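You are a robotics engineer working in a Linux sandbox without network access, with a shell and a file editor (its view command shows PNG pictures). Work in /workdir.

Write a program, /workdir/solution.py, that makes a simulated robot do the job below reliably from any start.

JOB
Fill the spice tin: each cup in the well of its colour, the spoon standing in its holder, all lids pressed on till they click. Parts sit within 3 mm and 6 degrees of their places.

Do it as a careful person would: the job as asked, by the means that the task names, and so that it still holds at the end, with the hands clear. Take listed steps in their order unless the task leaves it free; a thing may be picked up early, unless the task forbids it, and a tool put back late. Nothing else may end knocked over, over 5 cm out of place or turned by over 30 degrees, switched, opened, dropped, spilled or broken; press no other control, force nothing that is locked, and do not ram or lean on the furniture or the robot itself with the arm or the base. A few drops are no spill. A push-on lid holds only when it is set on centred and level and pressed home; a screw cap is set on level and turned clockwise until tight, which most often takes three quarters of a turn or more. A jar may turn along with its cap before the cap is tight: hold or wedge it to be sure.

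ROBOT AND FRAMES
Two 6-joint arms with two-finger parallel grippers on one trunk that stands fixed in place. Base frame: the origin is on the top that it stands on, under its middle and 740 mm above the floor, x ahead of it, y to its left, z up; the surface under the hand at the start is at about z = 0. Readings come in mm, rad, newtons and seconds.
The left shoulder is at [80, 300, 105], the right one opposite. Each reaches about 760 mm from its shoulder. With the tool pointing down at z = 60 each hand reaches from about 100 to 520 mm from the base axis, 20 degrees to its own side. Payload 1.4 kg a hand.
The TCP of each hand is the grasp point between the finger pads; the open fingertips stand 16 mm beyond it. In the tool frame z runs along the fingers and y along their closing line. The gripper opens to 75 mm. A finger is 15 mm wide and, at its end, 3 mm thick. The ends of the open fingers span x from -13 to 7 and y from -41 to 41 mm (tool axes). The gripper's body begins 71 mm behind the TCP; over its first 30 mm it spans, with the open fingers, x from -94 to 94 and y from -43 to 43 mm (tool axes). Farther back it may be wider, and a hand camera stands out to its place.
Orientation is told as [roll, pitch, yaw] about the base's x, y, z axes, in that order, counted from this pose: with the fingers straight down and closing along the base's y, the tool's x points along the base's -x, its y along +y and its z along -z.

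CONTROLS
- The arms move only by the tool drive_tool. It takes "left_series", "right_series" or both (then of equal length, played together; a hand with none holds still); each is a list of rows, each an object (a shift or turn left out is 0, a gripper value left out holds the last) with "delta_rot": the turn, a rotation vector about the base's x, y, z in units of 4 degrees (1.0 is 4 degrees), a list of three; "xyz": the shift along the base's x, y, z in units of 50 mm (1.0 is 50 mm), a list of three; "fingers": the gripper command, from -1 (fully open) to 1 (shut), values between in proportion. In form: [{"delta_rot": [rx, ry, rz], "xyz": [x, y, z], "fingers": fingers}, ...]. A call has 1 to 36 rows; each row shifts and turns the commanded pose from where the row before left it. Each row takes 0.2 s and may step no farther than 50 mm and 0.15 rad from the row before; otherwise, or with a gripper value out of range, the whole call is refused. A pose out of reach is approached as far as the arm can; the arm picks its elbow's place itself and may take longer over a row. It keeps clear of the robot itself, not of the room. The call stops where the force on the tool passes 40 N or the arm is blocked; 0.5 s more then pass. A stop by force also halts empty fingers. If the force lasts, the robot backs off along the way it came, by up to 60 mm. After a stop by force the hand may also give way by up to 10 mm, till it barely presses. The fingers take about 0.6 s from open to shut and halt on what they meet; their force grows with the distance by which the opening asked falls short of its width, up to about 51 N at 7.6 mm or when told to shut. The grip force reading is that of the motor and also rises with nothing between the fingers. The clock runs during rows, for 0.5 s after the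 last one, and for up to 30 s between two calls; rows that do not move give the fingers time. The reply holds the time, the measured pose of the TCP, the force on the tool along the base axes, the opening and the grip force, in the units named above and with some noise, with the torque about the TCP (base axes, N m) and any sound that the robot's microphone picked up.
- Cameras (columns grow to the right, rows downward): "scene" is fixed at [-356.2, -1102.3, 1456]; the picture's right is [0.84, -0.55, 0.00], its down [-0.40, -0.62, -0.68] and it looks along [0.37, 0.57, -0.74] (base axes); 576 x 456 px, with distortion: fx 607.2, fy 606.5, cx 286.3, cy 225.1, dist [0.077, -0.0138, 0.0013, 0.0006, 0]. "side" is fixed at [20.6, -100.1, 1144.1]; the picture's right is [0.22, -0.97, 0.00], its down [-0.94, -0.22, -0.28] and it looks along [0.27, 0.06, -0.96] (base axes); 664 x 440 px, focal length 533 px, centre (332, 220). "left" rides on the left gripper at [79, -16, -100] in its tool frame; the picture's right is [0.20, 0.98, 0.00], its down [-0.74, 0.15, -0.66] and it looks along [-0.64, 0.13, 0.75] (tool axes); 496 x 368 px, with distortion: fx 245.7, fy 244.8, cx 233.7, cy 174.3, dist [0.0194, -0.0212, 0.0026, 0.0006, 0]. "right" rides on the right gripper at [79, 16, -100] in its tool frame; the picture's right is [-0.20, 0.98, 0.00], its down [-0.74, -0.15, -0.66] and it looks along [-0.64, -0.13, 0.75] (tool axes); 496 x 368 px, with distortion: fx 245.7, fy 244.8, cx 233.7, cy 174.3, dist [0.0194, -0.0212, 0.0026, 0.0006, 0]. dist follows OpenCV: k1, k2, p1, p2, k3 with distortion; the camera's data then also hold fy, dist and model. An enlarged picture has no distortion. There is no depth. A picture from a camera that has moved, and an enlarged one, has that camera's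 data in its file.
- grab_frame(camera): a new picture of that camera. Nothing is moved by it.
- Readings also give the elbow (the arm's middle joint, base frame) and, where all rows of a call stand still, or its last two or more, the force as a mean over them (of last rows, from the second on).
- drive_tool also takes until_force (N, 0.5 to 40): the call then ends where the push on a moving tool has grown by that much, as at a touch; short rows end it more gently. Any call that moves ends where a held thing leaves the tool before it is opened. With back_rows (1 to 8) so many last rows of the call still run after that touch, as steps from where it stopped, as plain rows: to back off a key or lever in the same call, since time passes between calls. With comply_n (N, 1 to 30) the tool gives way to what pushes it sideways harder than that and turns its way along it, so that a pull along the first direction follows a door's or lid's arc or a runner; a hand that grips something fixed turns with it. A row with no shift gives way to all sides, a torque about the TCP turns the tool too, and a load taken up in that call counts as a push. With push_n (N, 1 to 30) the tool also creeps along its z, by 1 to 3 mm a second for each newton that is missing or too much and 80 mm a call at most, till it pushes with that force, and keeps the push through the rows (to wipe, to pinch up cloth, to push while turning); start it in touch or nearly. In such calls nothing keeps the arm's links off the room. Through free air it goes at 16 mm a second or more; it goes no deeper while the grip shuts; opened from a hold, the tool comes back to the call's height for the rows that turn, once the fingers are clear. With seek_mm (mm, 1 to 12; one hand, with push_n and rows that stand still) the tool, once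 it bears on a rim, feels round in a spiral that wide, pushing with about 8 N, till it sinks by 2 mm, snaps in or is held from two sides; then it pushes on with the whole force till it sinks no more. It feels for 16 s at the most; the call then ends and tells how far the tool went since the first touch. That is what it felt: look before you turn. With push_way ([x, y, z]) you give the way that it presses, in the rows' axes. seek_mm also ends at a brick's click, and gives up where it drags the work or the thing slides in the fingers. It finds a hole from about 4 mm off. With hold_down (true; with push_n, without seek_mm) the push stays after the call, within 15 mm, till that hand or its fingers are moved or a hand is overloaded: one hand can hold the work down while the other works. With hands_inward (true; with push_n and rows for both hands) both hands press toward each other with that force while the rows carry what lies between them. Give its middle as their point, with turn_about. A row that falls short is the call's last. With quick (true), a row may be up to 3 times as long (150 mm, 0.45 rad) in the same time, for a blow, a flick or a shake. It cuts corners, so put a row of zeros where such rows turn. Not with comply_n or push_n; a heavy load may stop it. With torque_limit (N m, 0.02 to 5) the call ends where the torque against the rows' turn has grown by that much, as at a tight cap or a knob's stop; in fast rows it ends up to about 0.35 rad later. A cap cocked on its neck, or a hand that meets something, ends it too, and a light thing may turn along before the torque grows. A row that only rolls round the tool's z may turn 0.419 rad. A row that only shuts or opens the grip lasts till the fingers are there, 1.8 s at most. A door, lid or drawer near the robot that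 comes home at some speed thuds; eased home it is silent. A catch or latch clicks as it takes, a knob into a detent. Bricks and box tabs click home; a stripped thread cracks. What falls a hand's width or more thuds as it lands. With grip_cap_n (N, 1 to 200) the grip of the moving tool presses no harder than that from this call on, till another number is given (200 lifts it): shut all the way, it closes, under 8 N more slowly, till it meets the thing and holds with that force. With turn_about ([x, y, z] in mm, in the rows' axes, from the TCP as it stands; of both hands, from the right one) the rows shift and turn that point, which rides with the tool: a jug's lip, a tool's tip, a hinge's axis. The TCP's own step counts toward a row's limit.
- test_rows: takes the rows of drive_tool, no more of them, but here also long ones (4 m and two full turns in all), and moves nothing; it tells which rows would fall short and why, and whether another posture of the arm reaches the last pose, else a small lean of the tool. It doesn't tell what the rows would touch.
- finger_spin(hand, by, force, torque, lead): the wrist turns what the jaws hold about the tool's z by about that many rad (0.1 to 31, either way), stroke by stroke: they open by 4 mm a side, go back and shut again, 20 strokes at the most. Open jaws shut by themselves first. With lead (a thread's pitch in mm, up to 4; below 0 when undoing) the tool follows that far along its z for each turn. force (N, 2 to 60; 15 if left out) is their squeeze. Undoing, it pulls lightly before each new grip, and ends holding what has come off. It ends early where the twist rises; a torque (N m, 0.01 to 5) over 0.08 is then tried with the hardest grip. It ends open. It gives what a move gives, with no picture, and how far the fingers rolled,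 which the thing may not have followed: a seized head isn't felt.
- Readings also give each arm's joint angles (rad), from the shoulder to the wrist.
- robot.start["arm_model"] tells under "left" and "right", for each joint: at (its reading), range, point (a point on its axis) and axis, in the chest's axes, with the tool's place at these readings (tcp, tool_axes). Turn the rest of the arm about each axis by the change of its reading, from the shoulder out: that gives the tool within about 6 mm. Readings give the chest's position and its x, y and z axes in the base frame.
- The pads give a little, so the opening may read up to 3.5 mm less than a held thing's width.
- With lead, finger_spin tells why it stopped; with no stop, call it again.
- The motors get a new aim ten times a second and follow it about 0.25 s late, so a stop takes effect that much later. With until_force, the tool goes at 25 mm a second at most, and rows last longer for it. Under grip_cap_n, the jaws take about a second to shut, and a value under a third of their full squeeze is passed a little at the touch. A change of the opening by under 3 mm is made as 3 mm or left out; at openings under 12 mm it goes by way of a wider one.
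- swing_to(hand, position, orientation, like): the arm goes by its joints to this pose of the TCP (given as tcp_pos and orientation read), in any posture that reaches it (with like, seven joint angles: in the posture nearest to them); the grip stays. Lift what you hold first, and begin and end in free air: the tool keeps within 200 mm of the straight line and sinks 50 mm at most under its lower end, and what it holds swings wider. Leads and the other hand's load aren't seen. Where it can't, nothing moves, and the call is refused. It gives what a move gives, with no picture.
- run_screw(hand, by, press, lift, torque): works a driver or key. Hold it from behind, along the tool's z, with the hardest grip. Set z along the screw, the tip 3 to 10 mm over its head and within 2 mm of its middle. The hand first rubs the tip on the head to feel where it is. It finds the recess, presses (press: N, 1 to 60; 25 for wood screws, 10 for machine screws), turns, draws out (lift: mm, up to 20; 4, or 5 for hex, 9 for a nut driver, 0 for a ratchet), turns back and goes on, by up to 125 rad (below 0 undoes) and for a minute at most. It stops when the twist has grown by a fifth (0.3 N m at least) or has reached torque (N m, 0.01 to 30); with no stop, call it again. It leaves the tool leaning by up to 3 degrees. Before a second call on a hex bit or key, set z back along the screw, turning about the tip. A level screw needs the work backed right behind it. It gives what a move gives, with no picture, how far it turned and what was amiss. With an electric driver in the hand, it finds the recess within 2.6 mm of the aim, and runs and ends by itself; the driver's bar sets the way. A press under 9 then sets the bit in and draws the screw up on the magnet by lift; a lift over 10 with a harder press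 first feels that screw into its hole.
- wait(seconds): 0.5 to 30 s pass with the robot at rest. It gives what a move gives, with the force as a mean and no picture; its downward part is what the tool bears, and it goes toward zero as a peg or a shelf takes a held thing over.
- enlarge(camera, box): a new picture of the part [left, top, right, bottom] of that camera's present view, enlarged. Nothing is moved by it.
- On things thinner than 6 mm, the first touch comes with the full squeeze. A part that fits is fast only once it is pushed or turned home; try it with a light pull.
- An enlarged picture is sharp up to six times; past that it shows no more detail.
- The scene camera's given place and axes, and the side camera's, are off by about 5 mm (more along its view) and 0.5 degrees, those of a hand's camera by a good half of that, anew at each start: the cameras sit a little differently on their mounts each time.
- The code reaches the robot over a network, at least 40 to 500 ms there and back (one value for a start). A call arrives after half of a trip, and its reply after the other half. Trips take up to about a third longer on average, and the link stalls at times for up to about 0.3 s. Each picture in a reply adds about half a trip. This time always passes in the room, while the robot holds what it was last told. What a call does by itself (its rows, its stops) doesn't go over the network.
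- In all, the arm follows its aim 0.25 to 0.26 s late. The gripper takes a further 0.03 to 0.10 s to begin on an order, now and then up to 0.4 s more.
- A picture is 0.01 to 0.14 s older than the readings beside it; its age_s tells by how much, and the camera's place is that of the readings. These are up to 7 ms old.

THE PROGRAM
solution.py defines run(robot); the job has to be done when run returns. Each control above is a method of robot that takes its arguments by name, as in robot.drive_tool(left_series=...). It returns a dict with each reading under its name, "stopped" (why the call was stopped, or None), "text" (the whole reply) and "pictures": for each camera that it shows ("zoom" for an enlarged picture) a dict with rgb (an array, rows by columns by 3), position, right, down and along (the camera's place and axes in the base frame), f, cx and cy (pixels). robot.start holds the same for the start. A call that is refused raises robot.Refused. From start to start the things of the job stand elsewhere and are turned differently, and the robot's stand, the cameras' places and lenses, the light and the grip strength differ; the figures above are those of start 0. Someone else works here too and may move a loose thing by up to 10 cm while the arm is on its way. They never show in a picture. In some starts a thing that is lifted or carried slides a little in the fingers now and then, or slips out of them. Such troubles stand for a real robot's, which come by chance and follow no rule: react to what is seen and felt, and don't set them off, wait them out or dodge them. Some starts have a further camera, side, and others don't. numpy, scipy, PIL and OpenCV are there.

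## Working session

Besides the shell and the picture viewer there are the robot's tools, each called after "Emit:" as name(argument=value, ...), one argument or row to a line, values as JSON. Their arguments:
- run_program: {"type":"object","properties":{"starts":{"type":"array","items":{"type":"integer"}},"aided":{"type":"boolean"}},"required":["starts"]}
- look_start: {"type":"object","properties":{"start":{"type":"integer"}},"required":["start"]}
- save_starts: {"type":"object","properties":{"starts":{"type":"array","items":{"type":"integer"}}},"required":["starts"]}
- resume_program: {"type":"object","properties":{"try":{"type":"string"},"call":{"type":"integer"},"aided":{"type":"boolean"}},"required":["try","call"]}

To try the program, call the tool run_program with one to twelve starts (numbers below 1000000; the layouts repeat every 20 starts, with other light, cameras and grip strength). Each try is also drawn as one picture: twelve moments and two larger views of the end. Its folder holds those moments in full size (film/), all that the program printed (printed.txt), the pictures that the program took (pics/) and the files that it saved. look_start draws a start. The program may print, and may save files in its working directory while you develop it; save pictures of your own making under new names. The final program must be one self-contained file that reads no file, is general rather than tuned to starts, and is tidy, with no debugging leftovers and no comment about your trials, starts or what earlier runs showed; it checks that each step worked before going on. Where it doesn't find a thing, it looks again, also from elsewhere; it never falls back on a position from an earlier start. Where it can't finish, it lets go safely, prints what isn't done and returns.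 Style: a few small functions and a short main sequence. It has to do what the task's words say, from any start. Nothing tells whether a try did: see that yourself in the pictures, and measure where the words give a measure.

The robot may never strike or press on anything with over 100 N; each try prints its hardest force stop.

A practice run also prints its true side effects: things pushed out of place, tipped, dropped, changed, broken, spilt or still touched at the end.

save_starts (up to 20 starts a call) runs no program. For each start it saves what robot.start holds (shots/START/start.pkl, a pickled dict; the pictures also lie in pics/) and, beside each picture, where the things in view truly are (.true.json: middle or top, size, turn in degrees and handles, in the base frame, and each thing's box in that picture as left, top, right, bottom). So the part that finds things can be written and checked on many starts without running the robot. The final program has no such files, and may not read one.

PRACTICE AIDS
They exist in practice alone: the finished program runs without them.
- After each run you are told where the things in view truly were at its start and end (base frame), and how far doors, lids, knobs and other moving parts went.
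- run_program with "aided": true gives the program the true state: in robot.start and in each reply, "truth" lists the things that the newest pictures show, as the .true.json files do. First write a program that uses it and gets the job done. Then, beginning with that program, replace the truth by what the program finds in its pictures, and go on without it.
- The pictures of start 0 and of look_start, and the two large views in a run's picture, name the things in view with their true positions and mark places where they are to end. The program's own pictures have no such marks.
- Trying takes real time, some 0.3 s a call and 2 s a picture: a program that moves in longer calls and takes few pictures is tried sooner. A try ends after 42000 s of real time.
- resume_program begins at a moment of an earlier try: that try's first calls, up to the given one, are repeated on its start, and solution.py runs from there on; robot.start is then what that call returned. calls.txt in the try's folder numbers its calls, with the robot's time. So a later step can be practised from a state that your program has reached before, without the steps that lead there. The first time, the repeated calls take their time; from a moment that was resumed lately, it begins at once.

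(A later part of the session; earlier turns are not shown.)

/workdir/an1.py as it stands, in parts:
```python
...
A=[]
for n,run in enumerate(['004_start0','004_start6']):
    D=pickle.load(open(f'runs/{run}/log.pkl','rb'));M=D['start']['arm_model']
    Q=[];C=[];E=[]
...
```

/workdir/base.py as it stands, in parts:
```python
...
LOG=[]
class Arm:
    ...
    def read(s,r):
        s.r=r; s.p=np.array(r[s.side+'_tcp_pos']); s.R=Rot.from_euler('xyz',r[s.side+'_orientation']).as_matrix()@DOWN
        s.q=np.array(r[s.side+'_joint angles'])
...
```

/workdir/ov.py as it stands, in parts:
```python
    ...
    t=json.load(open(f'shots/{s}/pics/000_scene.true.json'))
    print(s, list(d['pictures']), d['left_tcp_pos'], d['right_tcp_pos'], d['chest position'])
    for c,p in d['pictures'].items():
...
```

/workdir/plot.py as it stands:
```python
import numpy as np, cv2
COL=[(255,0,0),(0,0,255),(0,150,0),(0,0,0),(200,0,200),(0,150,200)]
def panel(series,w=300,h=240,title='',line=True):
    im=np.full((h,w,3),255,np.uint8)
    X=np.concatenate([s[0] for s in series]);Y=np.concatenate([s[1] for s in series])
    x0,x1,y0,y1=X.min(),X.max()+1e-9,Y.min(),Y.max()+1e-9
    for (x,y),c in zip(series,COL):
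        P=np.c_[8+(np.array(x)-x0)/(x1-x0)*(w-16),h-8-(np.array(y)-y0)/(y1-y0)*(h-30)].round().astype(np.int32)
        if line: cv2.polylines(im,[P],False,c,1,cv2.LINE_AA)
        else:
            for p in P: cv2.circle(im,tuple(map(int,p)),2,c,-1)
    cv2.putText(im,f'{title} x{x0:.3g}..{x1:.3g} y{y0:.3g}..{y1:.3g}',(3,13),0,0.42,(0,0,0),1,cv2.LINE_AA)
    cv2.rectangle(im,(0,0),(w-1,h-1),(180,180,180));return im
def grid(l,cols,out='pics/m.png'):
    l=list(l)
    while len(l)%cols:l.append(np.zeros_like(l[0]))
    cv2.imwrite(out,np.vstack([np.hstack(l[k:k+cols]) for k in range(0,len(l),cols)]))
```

View /workdir/pics/m.png

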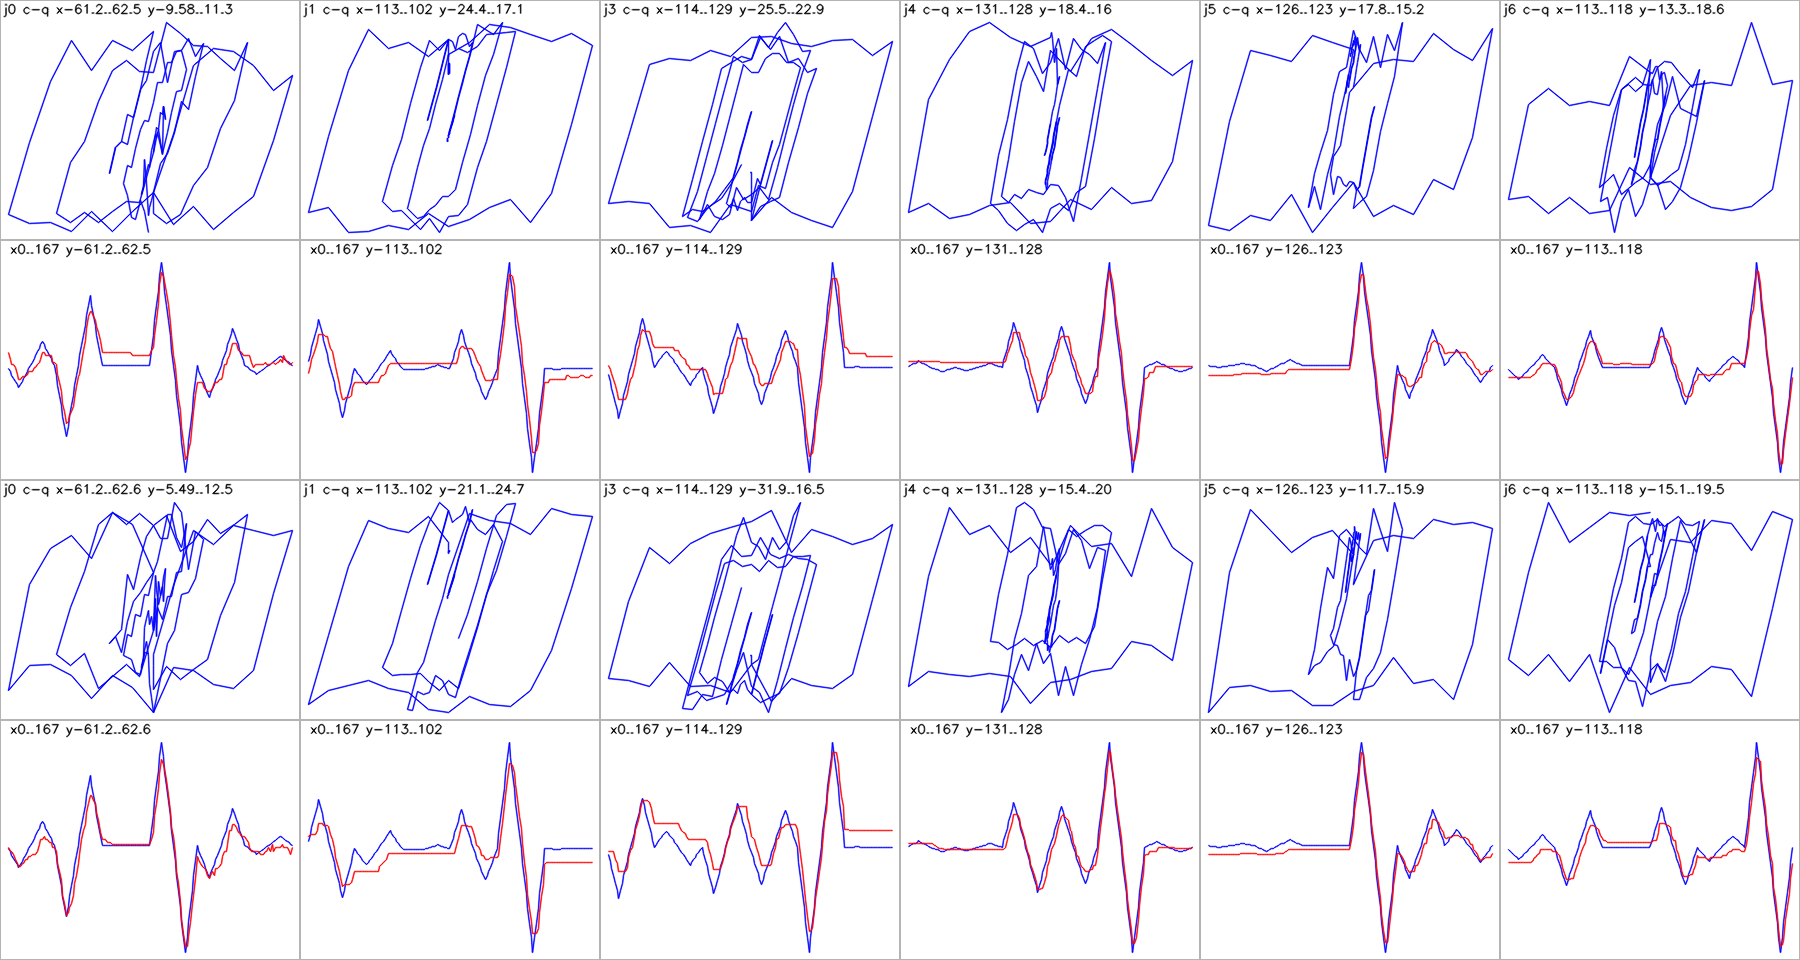

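```bash
cd /workdir
cat > vis.py <<'E'
import numpy as np, cv2
from scipy.spatial.transform import Rotation as Rot
from scipy.optimize import least_squares
from scipy.ndimage import map_coordinates, gaussian_filter1d
def rv(v): return cv2.Rodrigues(np.asarray(v,float))[0]
def lg(R): return Rot.from_matrix(R).as_rotvec()
def campose(p):
    A=np.array([p['right'],p['down'],p['along']]).T
    u,_,v=np.linalg.svd(A);return np.array(p['position'],float),u@v
def proj(p,c,R,X):
    Y=(X-c)@R;x=Y[...,0]/Y[...,2];y=Y[...,1]/Y[...,2]
    if p.get('dist') is not None:
        k1,k2,p1,p2,k3=p['dist'];r=x*x+y*y;g=1+k1*r+k2*r*r
        x,y=x*g+2*p1*x*y+p2*(r+2*x*x),y*g+p1*(r+2*y*y)+2*p2*x*y
    return np.stack([p['f']*x+p['cx']-.5,p.get('fy',p['f'])*y+p['cy']-.5],-1)
def circle(c,r,n=60):
    a=np.arange(n)*2*np.pi/n
    return np.array(c)+r*np.c_[np.cos(a),np.sin(a),0*a]
def edges(p,lab,uv,w):
    t=np.roll(uv,-1,0)-np.roll(uv,1,0);t/=np.linalg.norm(t,axis=1)[:,None];n=np.c_[t[:,1],-t[:,0]]
    s=np.arange(-w-2,w+2.01,.5)
    P=uv[:,None]+s[None,:,None]*n[:,None]
    v=sum(cv2.remap(lab,(P[...,0]+k*t[:,None,0]).astype(np.float32),(P[...,1]+k*t[:,None,1]).astype(np.float32),cv2.INTER_LINEAR) for k in (-1,0,1))/3
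    g=np.linalg.norm(gaussian_filter1d(v,1.5,axis=1,order=1),axis=2)*2
    g2=g*np.exp(-.5*(s/w)**2)
    i=g2[:,4:-4].argmax(1)+4;k=np.arange(len(i));a,b,c=g[k,i-1],g[k,i],g[k,i+1]
    d=s[i]+.5*np.clip(.5*(a-c)/(a-2*b+c-1e-9),-1,1)
    h,ww=lab.shape[:2]
    ok=(P[...,0].min(1)>1)&(P[...,0].max(1)<ww-2)&(P[...,1].min(1)>1)&(P[...,1].max(1)<h-2)&(b>1.5)
    return uv+d[:,None]*n,n,ok,b
def tolab(rgb): return cv2.cvtColor(rgb.astype(np.float32)/255,cv2.COLOR_RGB2Lab)*np.float32([1,1,1])
def draw(p,c,R,curves,s=2,im=None,col=(0,255,0)):
    if im is None: im=cv2.resize(p['rgb'][...,::-1],None,fx=s,fy=s,interpolation=cv2.INTER_CUBIC)
    for X in curves:
        for u in proj(p,c,R,X):
            if np.abs(u).max()<5000: cv2.circle(im,(int(round((u[0]+.5)*s-.5)),int(round((u[1]+.5)*s-.5))),0,col,-1)
    return im
E
cat > an2.py <<'E'
import pickle,numpy as np,sys
from vis import *
from plot import grid
ANG=dict(mustard=30,fennel=90,masoor=150,cumin=-150,chilli=-90,urad=-30)
def model(g):
    sp,rw,zw,rt,zt=g
    C=[circle([0,0,zw],rw,40)]+[circle([sp*np.cos(np.radians(a)),sp*np.sin(np.radians(a)),zw],rw,40) for a in ANG.values()]
    return C+[circle([0,0,zt],rt,120)]
COLS=np.array([[215,170,20],[35,30,32],[85,120,45],[200,100,40],[105,75,50],[175,40,35],[190,190,180]],np.uint8)
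CL=tolab(COLS[None])[0]
g=np.array([60,25.5,9,96,50.])
views=[]
for run in ['004_start0','004_start6']:
    D=pickle.load(open(f'runs/{run}/log.pkl','rb'))
    T=[t for t in D['start']['truth'] if 'tin' in t['name']][0]
    Rt=rv([0,0,np.radians(T['yaw']+90)]);pt=np.array(T['centre'])*[1,1,0]
    last=None
    for e in D['log']:
        if e['kind']!='pic' or e['tag'] not in('tin','tinz'):continue
        p=e['pic'];c0,R0=campose(p);c,R=Rt.T@(c0-pt),Rt.T@R0;lab=tolab(p['rgb'])
        if e['tag']=='tin':
            # coarse search on camera rotation
            pts=np.array([np.vstack([C.mean(0)+(C[::4]-C.mean(0))*.85]) for C in model(g)[:7]])
            def cost(x):
                u=proj(p,c+x[3:],rv(x[:3])@R,pts).astype(np.float32)
                v=cv2.remap(labb,u[...,0],u[...,1],cv2.INTER_LINEAR)
                d=np.linalg.norm((v-CL[:,None])*[.5,1,1],axis=2);ins=(u[...,1]>0)&(u[...,0]>0)&(u[...,0]<495)
                return np.where(ins,np.minimum(d,35),25).mean()
            labb=cv2.GaussianBlur(lab,(0,0),1.5);rng=np.random.default_rng(0);x=np.zeros(6);b=cost(x)
            for sc in (1,.5,.25,.1):
                x0=x.copy()
                for k in range(1000):
                    y=(x0 if sc==1 else x)+rng.normal(size=6)*[.05,.05,.05,4,4,4]*sc;cc=cost(y)
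                    if cc<b:b,x=cc,y
            c,R=c+x[3:],rv(x[:3])@R
        else: c,R=last
        for w in (8,6,4,3,2):
            E=[edges(p,lab,proj(p,c,R,C),w) for C in model(g)]
            uv,n,ok=[np.concatenate([a[k] for a in E]) for k in range(3)];X=np.vstack(model(g))
            s=least_squares(lambda x:((proj(p,c+x[3:],rv(x[:3]/200)@R,X[ok])-uv[ok])*n[ok]).sum(1),np.zeros(6),loss='cauchy',f_scale=w/4)
            c,R=c+s.x[3:],rv(s.x[:3]/200)@R
        last=c,R
        views.append(dict(e=e,p=p,c=c,R=R,lab=lab,Rt=Rt,pt=pt,run=run))
for it in range(3):
    for v in views:
        E=[edges(v['p'],v['lab'],proj(v['p'],v['c'],v['R'],C),2.5) for C in model(g)]
        v['obs']=[np.concatenate([a[k] for a in E]) for k in range(3)]
    Z=[v for v in views if v['e']['tag']=='tinz' or it==2]
    def res(x):
        gg=g+np.r_[x[0],x[1],x[2],0,0];X=np.vstack(model(gg));out=[]
        for k,v in enumerate(Z):
            y=x[3+6*k:9+6*k];uv,n,ok=v['obs']
            out.append(((proj(v['p'],v['c']+y[3:],rv(y[:3]/200)@v['R'],X[ok])-uv[ok])*n[ok]).sum(1))
        return np.concatenate(out)
    s=least_squares(res,np.zeros(3+6*len(Z)),loss='cauchy',f_scale=.5,max_nfev=15)
    g[:3]+=s.x[:3];print(g,np.median(np.abs(s.fun)))
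    for k,v in enumerate(Z):
        y=s.x[3+6*k:9+6*k];v['c']=v['c']+y[3:];v['R']=rv(y[:3]/200)@v['R']
for v in views:
    c0,R0=campose(v['p']);c,R=v['Rt']@v['c']+v['pt'],v['Rt']@v['R']
    dR=R@R0.T;tcp=c+dR@(v['e']['p']-c0)
    if v['e']['tag']=='tinz' or 1: print(v['e']['tag'].ljust(4),np.round(c-c0,1),np.round(np.degrees(lg(dR)),2),'tcp',np.round(tcp-v['e']['p'],1))
pickle.dump(views,open('views.pkl','wb'))
grid([draw(v['p'],v['c'],v['R'],model(g),1.5) for v in [views[k] for k in (1,7,12,23)]],2)
E
time python3 an2.py
```

```text
[61.31747801 25.69356585 10.43397903 96.         50.        ] 0.3592371456982142
[61.47579098 25.76950217 11.34667294 96.         50.        ] 0.26486924744604845
[61.45975213 25.75706887 11.49753473 96.         50.        ] 0.2608528466990556
tin  [-3.6 -2.4 -1.3] [-1.01 -1.03  2.49] tcp [-1.6  0.7  0.7]
tinz [-3.1 -1.7 -0.9] [-1.11 -0.89  2.42] tcp [-1.3  1.   0.9]
tin  [-1.1 -0.7 -0.5] [-1.59 -1.52  2.11] tcp [-0.3  0.7  1.1]
tinz [-0.3 -1.  -0.5] [-1.53 -1.38  2.15] tcp [0.2 0.5 0.8]
tin  [-2.8  1.1  2.8] [-0.83  0.27  2.06] tcp [-0.9  2.8  3.4]
tinz [-5.   0.2 -0.5] [-0.86 -0.51  2.27] tcp [-1.8  2.2  1.1]
tin  [5.1 3.8 6.2] [-2.25 -1.21  2.61] tcp [2.7 3.1 3.8]
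tinz [3.1 2.8 2.3] [-1.58 -1.82  2.47] tcp [1.7 2.9 1.5]
tin  [22.6  5.1  5.2] [-2.68  5.43  1.99] tcp [14.8  4.1 -2.7]
tinz [17.   9.4  3.7] [-3.64  4.    1.26] tcp [11.3  5.9 -1.7]
tin  [-0.2 -2.1 -0.9] [-1.24 -1.48  2.29] tcp [ 0.8 -0.3  0.8]
tinz [-26.8   7.7 -10.6] [-3.6  -9.17  0.61] tcp [-14.6   3.8   3.2]
tin  [ 0.6 -1.8 -1.8] [-0.94 -1.42  2.47] tcp [ 1.8  0.1 -0.2]
tinz [ 0.9 -1.4 -1.3] [-1.04 -1.28  2.45] tcp [ 1.9  0.3 -0. ]
tin  [-13.3  59.9 -27. ] [-20.63  -4.01   1.28] tcp [-5.8 30.3  2.6]
tinz [-10.   71.6 -21.4] [-22.24  -2.75   0.08] tcp [-5.7 38.5  9.5]
tin  [1.4 1.  4.4] [-2.28 -0.03  1.92] tcp [0.7 2.1 3.6]
tinz [ 0.2 -3.1 -0. ] [-1.39 -0.76  2.33] tcp [ 0.1 -0.2  0.9]
tin  [-7.1  2.7  3.5] [ 0.45 -0.49  2.75] tcp [-1.9  4.4  3. ]
tinz [-6.6  2.2  3.6] [ 0.6  -0.51  2.58] tcp [-1.6  4.   2.8]
tin  [8.8 6.2 5.1] [-1.96 -1.02  2.61] tcp [6.  3.4 1.9]
tinz [4.1 4.2 3. ] [-1.25 -2.12  2.2 ] tcp [3.6 2.5 1.1]
tin  [-0.1 -0.6  4.5] [ 1.94  1.79 -2.04] tcp [-3.2 -1.4  0.8]
tinz [-1.9  0.7  1.2] [ 1.74  1.05 -2.16] tcp [-4.  -0.7 -1.1]
tin  [-5.4  1.3 -0.9] [ 1.08  0.83 -2.49] tcp [-5.  -1.4 -1.7]
tinz [-3.9  0.3 -0.5] [ 1.28  1.17 -2.36] tcp [-4.1 -1.9 -1.7]
tin  [-1.7 -0.8  2.5] [ 2.25  0.45 -1.93] tcp [-4.5 -0.4 -0.6]
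tinz [-0.2  1.9  1.2] [ 1.6   0.62 -2.2 ] tcp [-3.5  1.1 -1.5]
tin  [-6.8 -0.6 -0.6] [ 0.65  0.7  -2.64] tcp [-3.7 -2.2 -0.3]
tinz [-5.  -1.1 -1. ] [ 0.81  1.15 -2.54] tcp [-2.6 -2.3 -0.8]
tin  [0.9 2.1 4.6] [ 0.84  1.89 -2.81] tcp [-2.8 -1.1  1.3]
tinz [-1.4 -0.1  2.1] [ 1.45  1.02 -2.59] tcp [-3.6 -2.1  0.1]
tin  [-4.7 -3.5 -0.6] [ 1.64  0.61 -2.59] tcp [-4.3 -5.2 -0.7]
tinz [-2.6 -2.3  1.1] [ 1.33  1.35 -2.72] tcp [-3.2 -4.6 -0.4]
tin  [-2.6 -1.4 -0.4] [ 0.92  0.61 -2.87] tcp [-2.4 -3.6 -0.8]
tinz [-1.7 -1.2  0.3] [ 0.84  0.95 -2.84] tcp [-2.1 -3.4 -0.6]
tin  [4.9 2.5 6. ] [ 1.21  1.95 -2.72] tcp [-1.1  1.9  3. ]
tinz [1.5 2.3 1.7] [ 0.98  0.73 -2.51] tcp [-2.   1.6  0.1]
tin  [-5.2 -2.5 -1.2] [ 2.17  1.   -2.04] tcp [-5.6 -3.9 -2.3]
tinz [-3.7 -2.7 -0.6] [ 2.2   1.36 -2.05] tcp [-4.6 -4.1 -2.4]
tin  [4.9 1.5 4.7] [ 1.56  0.84 -2.45] tcp [-0.3  3.2  2. ]
tinz [2.7 1.3 1.8] [ 1.29  0.21 -2.33] tcp [-1.3  2.6 -0.3]
tin  [-1.7 -2.3  3.2] [-1.04  1.52 -2.81] tcp [ 0.6 -4.1  1.4]
tinz [-4.1 -5.7 -1.3] [ 0.36  1.03 -2.97] tcp [-0.7 -5.4 -0.8]Traceback (most recent call last):
  File "/workdir/an2.py", line 64, in <module>
    grid([draw(v['p'],v['c'],v['R'],model(g),1.5) for v in [views[k] for k in (1,7,12,23)]],2)
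    ~~~~^^^^^^^^^^^^^^^^^^^^^^^^^^^^^^^^^^^^^^^^^^^^^^^^^^^^^^^^^^^^^^^^^^^^^^^^^^^^^^^^^^^^^^
  File "/workdir/plot.py", line 17, in grid
    cv2.imwrite(out,np.vstack([np.hstack(l[k:k+cols]) for k in range(0,len(l),cols)]))
                               ~~~~~~~~~^^^^^^^^^^^^^
    return _nx.concatenate(arrs, 1, dtype=dtype, casting=casting)
           ~~~~~~~~~~~~~~~^^^^^^^^^^^^^^^^^^^^^^^^^^^^^^^^^^^^^^^
ValueError: all the input array dimensions except for the concatenation axis must match exactly, but along dimension 0, the array at index 0 has size 552 and the array at index 1 has size 554

real	0m25.175s
user	0m34.130s
sys	0m0.470s
```

View /workdir/pics/m.png

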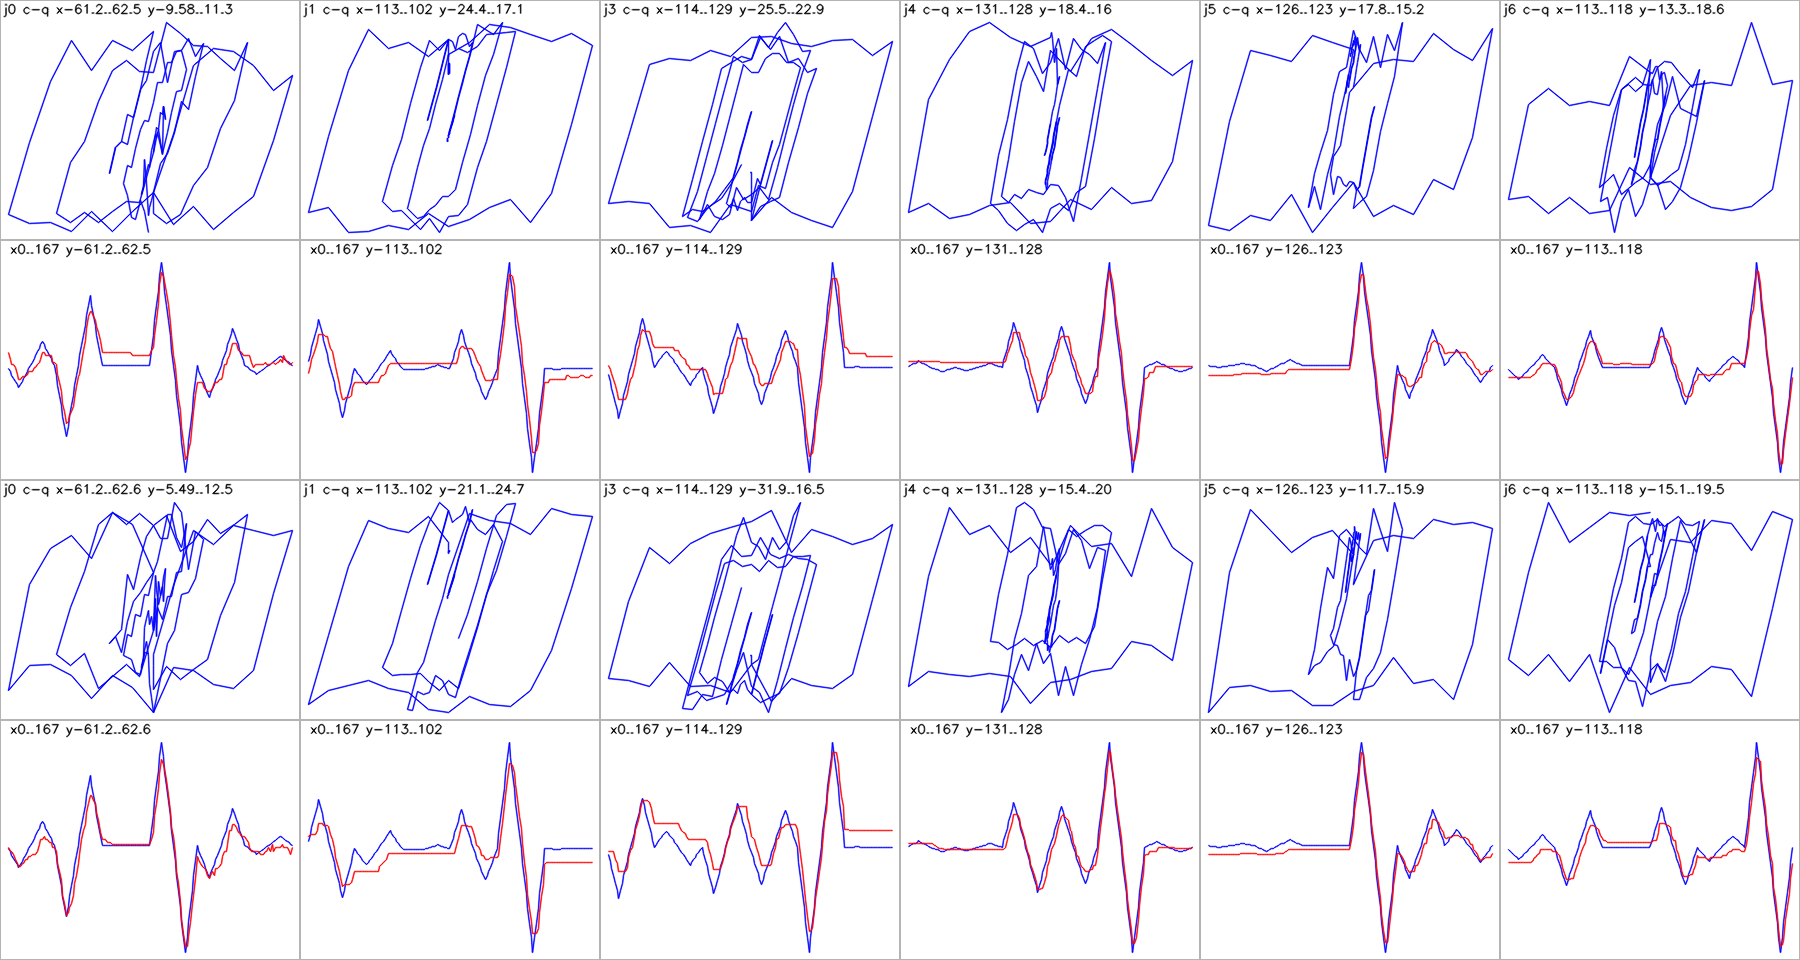

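```bash
cd /workdir; python3 - <<'E'
import re
s=open('plot.py').read()
s=s.replace("    l=list(l)\n","    h=max(i.shape[0] for i in l);w=max(i.shape[1] for i in l)\n    l=[cv2.copyMakeBorder(i,0,h-i.shape[0],0,w-i.shape[1],0) for i in l]\n")
open('plot.py','w').write(s)
E
cat > an3.py <<'E'
import pickle
from vis import *
from plot import grid
ANG=dict(mustard=30,fennel=90,masoor=150,cumin=-150,chilli=-90,urad=-30)
def model(g):
    sp,rw,zw,rt,zt=g
    C=[circle([0,0,zw],rw,40)]+[circle([sp*np.cos(np.radians(a)),sp*np.sin(np.radians(a)),zw],rw,40) for a in ANG.values()]
    return C+[circle([0,0,zt],rt,120)]
views=pickle.load(open('views.pkl','rb'));g=[61.46,25.76,11.5,96,50]
grid([draw(v['p'],v['c'],v['R'],model(g),1.7) for v in [views[k] for k in (1,12,23,37)]],2,'pics/m.jpg')
E
python3 an3.py && echo ok
```

```text
ok
```

View /workdir/pics/m.jpg

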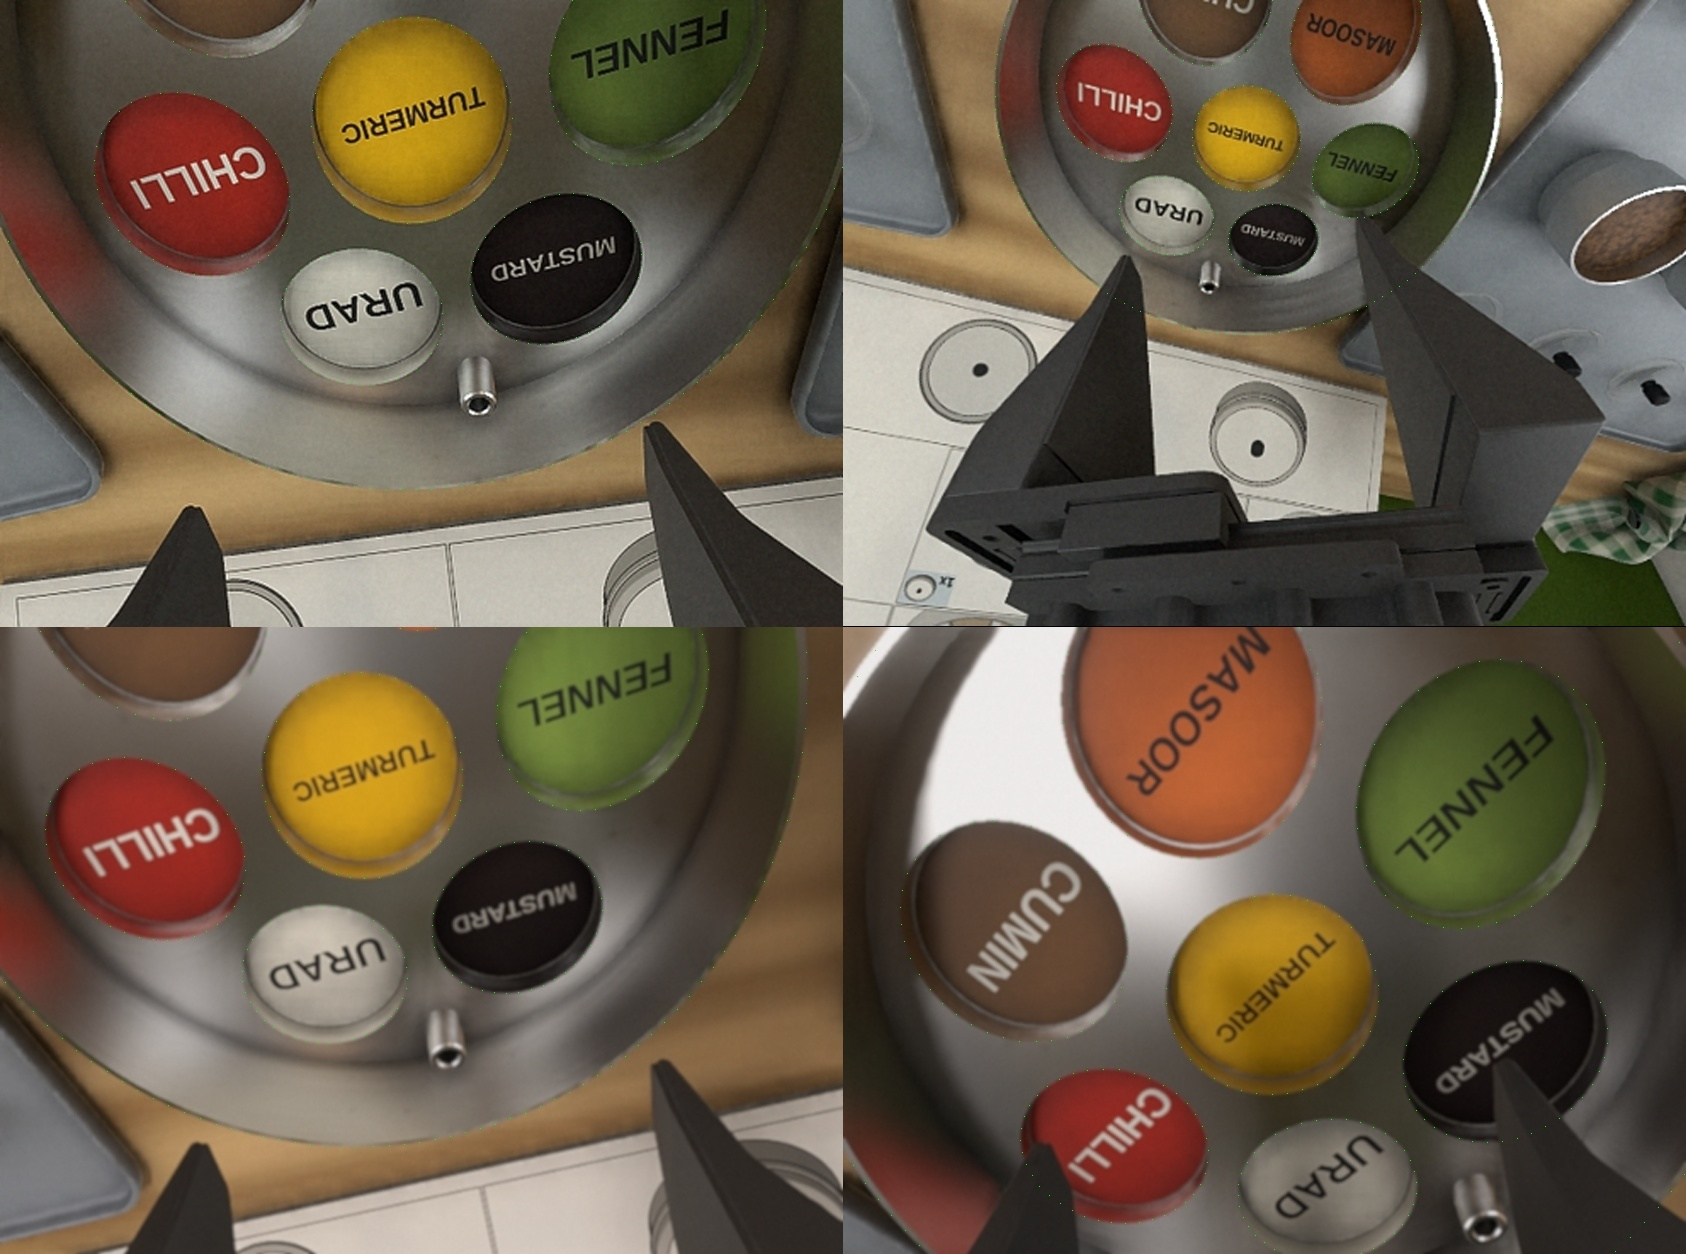

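```bash
cd /workdir; cat > an4.py <<'E'
import pickle
from vis import *
from kin import fk
ANG=dict(mustard=30,fennel=90,masoor=150,cumin=-150,chilli=-90,urad=-30)
def model(g):
    sp,rw,zw,rt,zt=g
    C=[circle([0,0,zw],rw,40)]+[circle([sp*np.cos(np.radians(a)),sp*np.sin(np.radians(a)),zw],rw,40) for a in ANG.values()]
    return np.vstack(C+[circle([0,0,zt],rt,120)])
views=pickle.load(open('views.pkl','rb'));g=np.array([61.46,25.76,11.5,96,50])
J=[0,1,3,4,5,6]
def axes(m,q):
    R=np.eye(3);t=np.zeros(3);A=[]
    for a,p,ax,qq in zip(m['at'],m['point'],m['axis'],q):
        ax=np.array(ax,float)
        if not ax.any(): continue
        p=np.array(p);A.append((R@p+t+[0,0,105],R@ax))
        r=rv(ax/np.linalg.norm(ax)*(qq-a));t=t+R@(p-r@p);R=R@r
    return A
for run,bad in (('004_start0',(8,9,11,14,15)),('004_start6',())):
    M=pickle.load(open(f'runs/{run}/log.pkl','rb'))['start']['arm_model']['right']
    V=[v for k,v in enumerate([v for v in views if v['run']==run]) if k not in bad and v['e']['tag']=='tinz']
    for v in V:
        uv,n,ok=v['obs'];r=((proj(v['p'],v['c'],v['R'],model(g))-uv)*n).sum(1);v['ok']=ok&(np.abs(r)<1.2);v['A']=axes(M,v['e']['q'])
    def pose(v,x,kind):
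        c,R=campose(v['p']);tcp=v['e']['p'];w=np.zeros(3);d=np.zeros(3)
        if kind=='free': k=V.index(v);y=x[8+6*k:14+6*k];return c+y[3:],rv(y[:3]/200)@R
        c=c+R@x[8:11];R=R@rv(x[11:14]/200);y=x[14:]
        if kind in('base','both'): w+=y[:3]/200;d+=y[3:6];y=y[6:]
        if kind in('joint','both','sag'):
            for (p,a),dq in zip(v['A'],y[:6]/200): w+=a*dq;d+=np.cross(a*dq,tcp-p)
        if kind=='sag':
            for (p,a),k in zip(v['A'][1:5],y[6:]): dq=k/200*np.cross((tcp+c)/2-p,[0,0,-1])@a/300;w+=a*dq;d+=np.cross(a*dq,tcp-p)
        return tcp+d+rv(w)@(c-tcp),rv(w)@R
    class Eq(dict):
        __eq__=lambda a,b:a is b
    V=[Eq(v) for v in V]
    for kind,n in (('free',6*len(V)),('mount',6),('base',12),('joint',12),('sag',16),('both',18)):
        def res(x):
            gg=g+np.r_[x[3:6],x[6],0];out=[]
            for v in V:
                X=(model(gg)@(rv([0,0,x[2]/200])@v['Rt']).T+v['pt']+[x[0],x[1],0])[v['ok']];c,R=pose(v,x,kind);uv,nn,_=v['obs']
                out.append(((proj(v['p'],c,R,X)-uv[v['ok']])*nn[v['ok']]).sum(1))
            return np.r_[np.concatenate(out),x[:3]*2,x[3:]*.05]
        s=least_squares(res,np.zeros(8+n))
        print(run,kind,'rms',s.fun.std().round(3),'geo',(g[:4]+s.x[3:7]).round(2),s.x[:3].round(1),s.x[8:].round(1) if kind!='free' else '')
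E
python3 an4.py
```

```text
004_start0 free rms 0.252 geo [61.2  25.7  11.68 95.66] [ 0. -0. -0.] 
004_start0 mount rms 1.519 geo [62.37 26.2  10.97 97.29] [-4.4 -2.2 -2.8] [-2.2 -1.4 -5.5 -1.4  1.6 -6.8]
004_start0 base rms 1.043 geo [62.91 26.43 10.25 97.75] [-0.  -0.   0.9] [-0.7 -0.3 -3.9  1.5 -1.9 -3.  -2.4 -4.   8.3  2.   4.1  3.2]
004_start0 joint rms 1.168 geo [63.93 26.85  9.92 99.59] [-2.8 -2.   0.4] [-3.  -2.6 -3.9  2.2  1.7 -3.9  2.9 -2.3 -3.4  2.6  4.4 -2.7]
004_start0 sag rms 0.964 geo [63.42 26.64 10.03 98.78] [-8.1 -4.5 -0.6] [ -9.4  -4.2   0.1   4.6   7.9 -12.2   3.2 -20.   16.7   1.8   4.2   8.9
   9.  -16.2  20.2   6.1]
004_start0 both rms 0.835 geo [62.07 26.08 10.94 96.57] [-0.  -0.  -0.3] [-13.2  -1.3   1.8   1.9  10.4 -16.9  -1.9  -8.7  14.2   1.1  14.7  -8.2
  -5.2  -0.7 -10.3  13.9  -1.5  20.6]
004_start6 free rms 0.332 geo [60.84 25.51 12.   95.22] [0.  0.  0.1] 
004_start6 mount rms 1.987 geo [63.4  26.58 10.63 99.34] [ 0.8 -0.7  2.8] [-2.7  2.6 -7.5  3.6 -0.7  8.1]
004_start6 base rms 1.441 geo [ 63.76  26.72  11.54 100.72] [-0.   0.   5.6] [ 4.1 -3.3 -5.5  1.8 -6.8  6.6  4.6  4.7  6.1  2.4 -1.8  6.8]
004_start6 joint rms 1.147 geo [63.18 26.49 11.58 99.34] [-6.1 -0.3  1.6] [ 20.8  -4.4  -1.4   2.2 -23.5  30.8  -3.   -1.4  -5.1   9.2  -3.9 -34. ]
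004_start6 sag rms 1.012 geo [62.17 26.06 11.59 97.39] [-5.6  0.5  0.8] [-21.6  -6.    5.2   2.9  19.5 -20.9  -3.   -3.3  -5.6  11.8  -4.2  33.9
   1.6  -2.    8.4   4.2]
004_start6 both rms 0.897 geo [61.66 25.86 11.93 96.51] [-0.  -0.   0.7] [ 15.9  -1.8  -1.8   0.9 -20.2  23.   -2.5  -5.   10.   11.2   6.4  -4.
  -7.4  -1.7  -1.6  10.8  -6.  -19.1]
```

```bash
cd /workdir
cat > kin2.py <<'E'
import numpy as np, cv2, pickle, json
DOWN=np.diag([-1.,1,-1]);JOINTS=[0,1,3,4,5,6]
def rv(v): return cv2.Rodrigues(np.asarray(v,float))[0]
def lg(R): return cv2.Rodrigues(np.ascontiguousarray(R))[0].ravel()
def tool(yaw,tilt): return rv([0,0,np.radians(yaw)])@rv([0,-np.radians(tilt),0])@DOWN
class Chain:
    def __init__(s,m):
        s.at=np.array(m['at'])[JOINTS];s.lim=np.array(m['range'])[JOINTS];s.pt=np.array(m['point'])[JOINTS];a=np.array(m['axis'])[JOINTS]
        s.ax=a/np.linalg.norm(a,axis=1)[:,None];s.tcp=np.array(m['tcp']);u,_,v=np.linalg.svd(np.array(m['tool_axes']).T);s.R=u@v
    def fk(s,q):
        R=np.eye(3);t=np.array([0,0,105.]);P=[];A=[]
        for p,a,d in zip(s.pt,s.ax,q-s.at):
            P.append(R@p+t);A.append(R@a);R=R@rv(a*d);t=P[-1]-R@p
        p=R@s.tcp+t;A=np.array(A)
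        return p,R@s.R,np.vstack([np.cross(A,p-np.array(P)).T,200*A.T])
    def ik(s,p,R,m=0.03):
        q=s.at.copy();q[0]=s.ax[0,2]*np.arctan2(p[1]-s.pt[0,1],p[0]-s.pt[0,0])
        for k in range(40):
            pp,RR,J=s.fk(q);e=np.r_[p-pp,200*lg(R@RR.T)]
            if np.linalg.norm(e)<.02: return q
            d=np.linalg.solve(J.T@J+np.eye(6)*4,J.T@e);q=np.clip(q+d/max(1,np.abs(d).max()/.5),s.lim[:,0]+m,s.lim[:,1]-m)
def layout(n):
    T={};L=[]
    for c in ('scene','side','left','right'):
        for t in json.load(open(f'shots/{n}/pics/000_{c}.true.json'))['things']:
            if t['name']=='clear cup lid':
                if t['centre'] not in L: L.append(t['centre'])
            else: T[t['name'].split()[-1] if 'cup' not in t['name'] else t['name'].split()[0]]=(np.array(t['centre']),t['yaw']+90)
    if 'spoon' not in T: T['spoon']=(T['fennel'][0]+(T['urad'][0]-T['turmeric'][0])*2,T['fennel'][1])
    return T,L
if __name__=='__main__':
  for n in range(20):
    d=pickle.load(open(f'shots/{n}/start.pkl','rb'));T,_=layout(n)
    sp=T['spoon'][0];a=np.radians(T['tin'][1]);h=T['tin'][0]+80*np.array([np.cos(a),np.sin(a),0])
    out=[]
    for side in('left','right'):
        C=Chain(d['arm_model'][side]);far=h if side=='left' else sp;zs=(62,80) if side=='left' else (48,75)
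        az=np.degrees(np.arctan2(far[1]-C.pt[0,1],far[0]-60));dist=np.hypot(far[1]-C.pt[0,1],far[0]-60)
        def mint(yaws,sg):
            for t in range(0,80,3):
                for y in yaws:
                    if all(C.ik(np.r_[far[:2],z],tool(y,sg*t)) is not None for z in zs): return t,round(y)
        s=np.sign(az)
        out.append((side,round(dist),round(az),'radial',mint([az],1),'across',mint([s*90],1),'fwd',mint([0],1),'camup',mint([az-s*k for k in (100,110,120,130,140)],-1)))
    print(n,*out,flush=True)
E
time python3 kin2.py
```

```text
0 ('left', 548, -44, 'radial', (24, -44), 'across', (33, -90), 'fwd', (30, 0), 'camup', (21, 76)) ('right', 773, 60, 'radial', None, 'across', None, 'fwd', None, 'camup', None)
1 ('left', 617, -54, 'radial', (39, -54), 'across', (48, -90), 'fwd', (60, 0), 'camup', None) ('right', 664, 58, 'radial', (51, 58), 'across', (57, 90), 'fwd', None, 'camup', None)
2 ('left', 569, -44, 'radial', (30, -44), 'across', (39, -90), 'fwd', (36, 0), 'camup', (54, 76)) ('right', 778, 60, 'radial', None, 'across', None, 'fwd', None, 'camup', None)
3 ('left', 577, -45, 'radial', (33, -45), 'across', (39, -90), 'fwd', (39, 0), 'camup', (36, 75)) ('right', 755, 59, 'radial', (78, 59), 'across', None, 'fwd', None, 'camup', None)
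4 ('left', 686, -56, 'radial', (57, -56), 'across', (66, -90), 'fwd', None, 'camup', None) ('right', 639, 53, 'radial', (45, 53), 'across', (54, 90), 'fwd', (66, 0), 'camup', None)
5 ('left', 644, -52, 'radial', (48, -52), 'across', (57, -90), 'fwd', (66, 0), 'camup', None) ('right', 687, 54, 'radial', (57, 54), 'across', (66, 90), 'fwd', None, 'camup', None)
6 ('left', 721, -56, 'radial', (66, -56), 'across', (78, -90), 'fwd', None, 'camup', None) ('right', 608, 51, 'radial', (39, 51), 'across', (45, 90), 'fwd', (54, 0), 'camup', (51, -69))
7 ('left', 533, -49, 'radial', (21, -49), 'across', (27, -90), 'fwd', (27, 0), 'camup', (15, 71)) ('right', 740, 62, 'radial', (72, 62), 'across', None, 'fwd', None, 'camup', None)
8 ('left', 571, -42, 'radial', (30, -42), 'across', (39, -90), 'fwd', (36, 0), 'camup', (51, 78)) ('right', 781, 60, 'radial', None, 'across', None, 'fwd', None, 'camup', None)
9 ('left', 691, -52, 'radial', (57, -52), 'across', (69, -90), 'fwd', None, 'camup', None) ('right', 651, 52, 'radial', (48, 52), 'across', (57, 90), 'fwd', (69, 0), 'camup', None)
10 ('left', 685, -61, 'radial', (57, -61), 'across', (63, -90), 'fwd', None, 'camup', None) ('right', 577, 52, 'radial', (30, 52), 'across', (36, 90), 'fwd', (45, 0), 'camup', (33, -68))
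11 ('left', 598, -45, 'radial', (36, -45), 'across', (45, -90), 'fwd', (48, 0), 'camup', (57, 75)) ('right', 777, 60, 'radial', None, 'across', None, 'fwd', None, 'camup', None)
12 ('left', 606, -49, 'radial', (39, -49), 'across', (45, -90), 'fwd', (51, 0), 'camup', None) ('right', 726, 57, 'radial', (66, 57), 'across', (78, 90), 'fwd', None, 'camup', None)
13 ('left', 615, -52, 'radial', (39, -52), 'across', (48, -90), 'fwd', (57, 0), 'camup', None) ('right', 696, 55, 'radial', (60, 55), 'across', (69, 90), 'fwd', None, 'camup', None)
14 ('left', 569, -45, 'radial', (30, -45), 'across', (39, -90), 'fwd', (36, 0), 'camup', (54, 75)) ('right', 776, 59, 'radial', None, 'across', None, 'fwd', None, 'camup', None)
15 ('left', 565, -44, 'radial', (30, -44), 'across', (36, -90), 'fwd', (36, 0), 'camup', (57, 76)) ('right', 769, 60, 'radial', None, 'across', None, 'fwd', None, 'camup', None)
16 ('left', 580, -43, 'radial', (33, -43), 'across', (42, -90), 'fwd', (39, 0), 'camup', (36, 77)) ('right', 773, 60, 'radial', None, 'across', None, 'fwd', None, 'camup', None)
17 ('left', 655, -49, 'radial', (48, -49), 'across', (60, -90), 'fwd', (69, 0), 'camup', None) ('right', 687, 54, 'radial', (57, 54), 'across', (66, 90), 'fwd', None, 'camup', None)
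18 ('left', 578, -46, 'radial', (33, -46), 'across', (39, -90), 'fwd', (42, 0), 'camup', (36, 74)) ('right', 751, 59, 'radial', (75, 59), 'across', None, 'fwd', None, 'camup', None)
19 ('left', 517, -50, 'radial', (18, -50), 'across', (21, -90), 'fwd', (24, 0), 'camup', (9, 70)) ('right', 746, 63, 'radial', (75, 63), 'across', None, 'fwd', None, 'camup', None)
real	0m33.714s
user	0m33.624s
sys	0m0.068s
```

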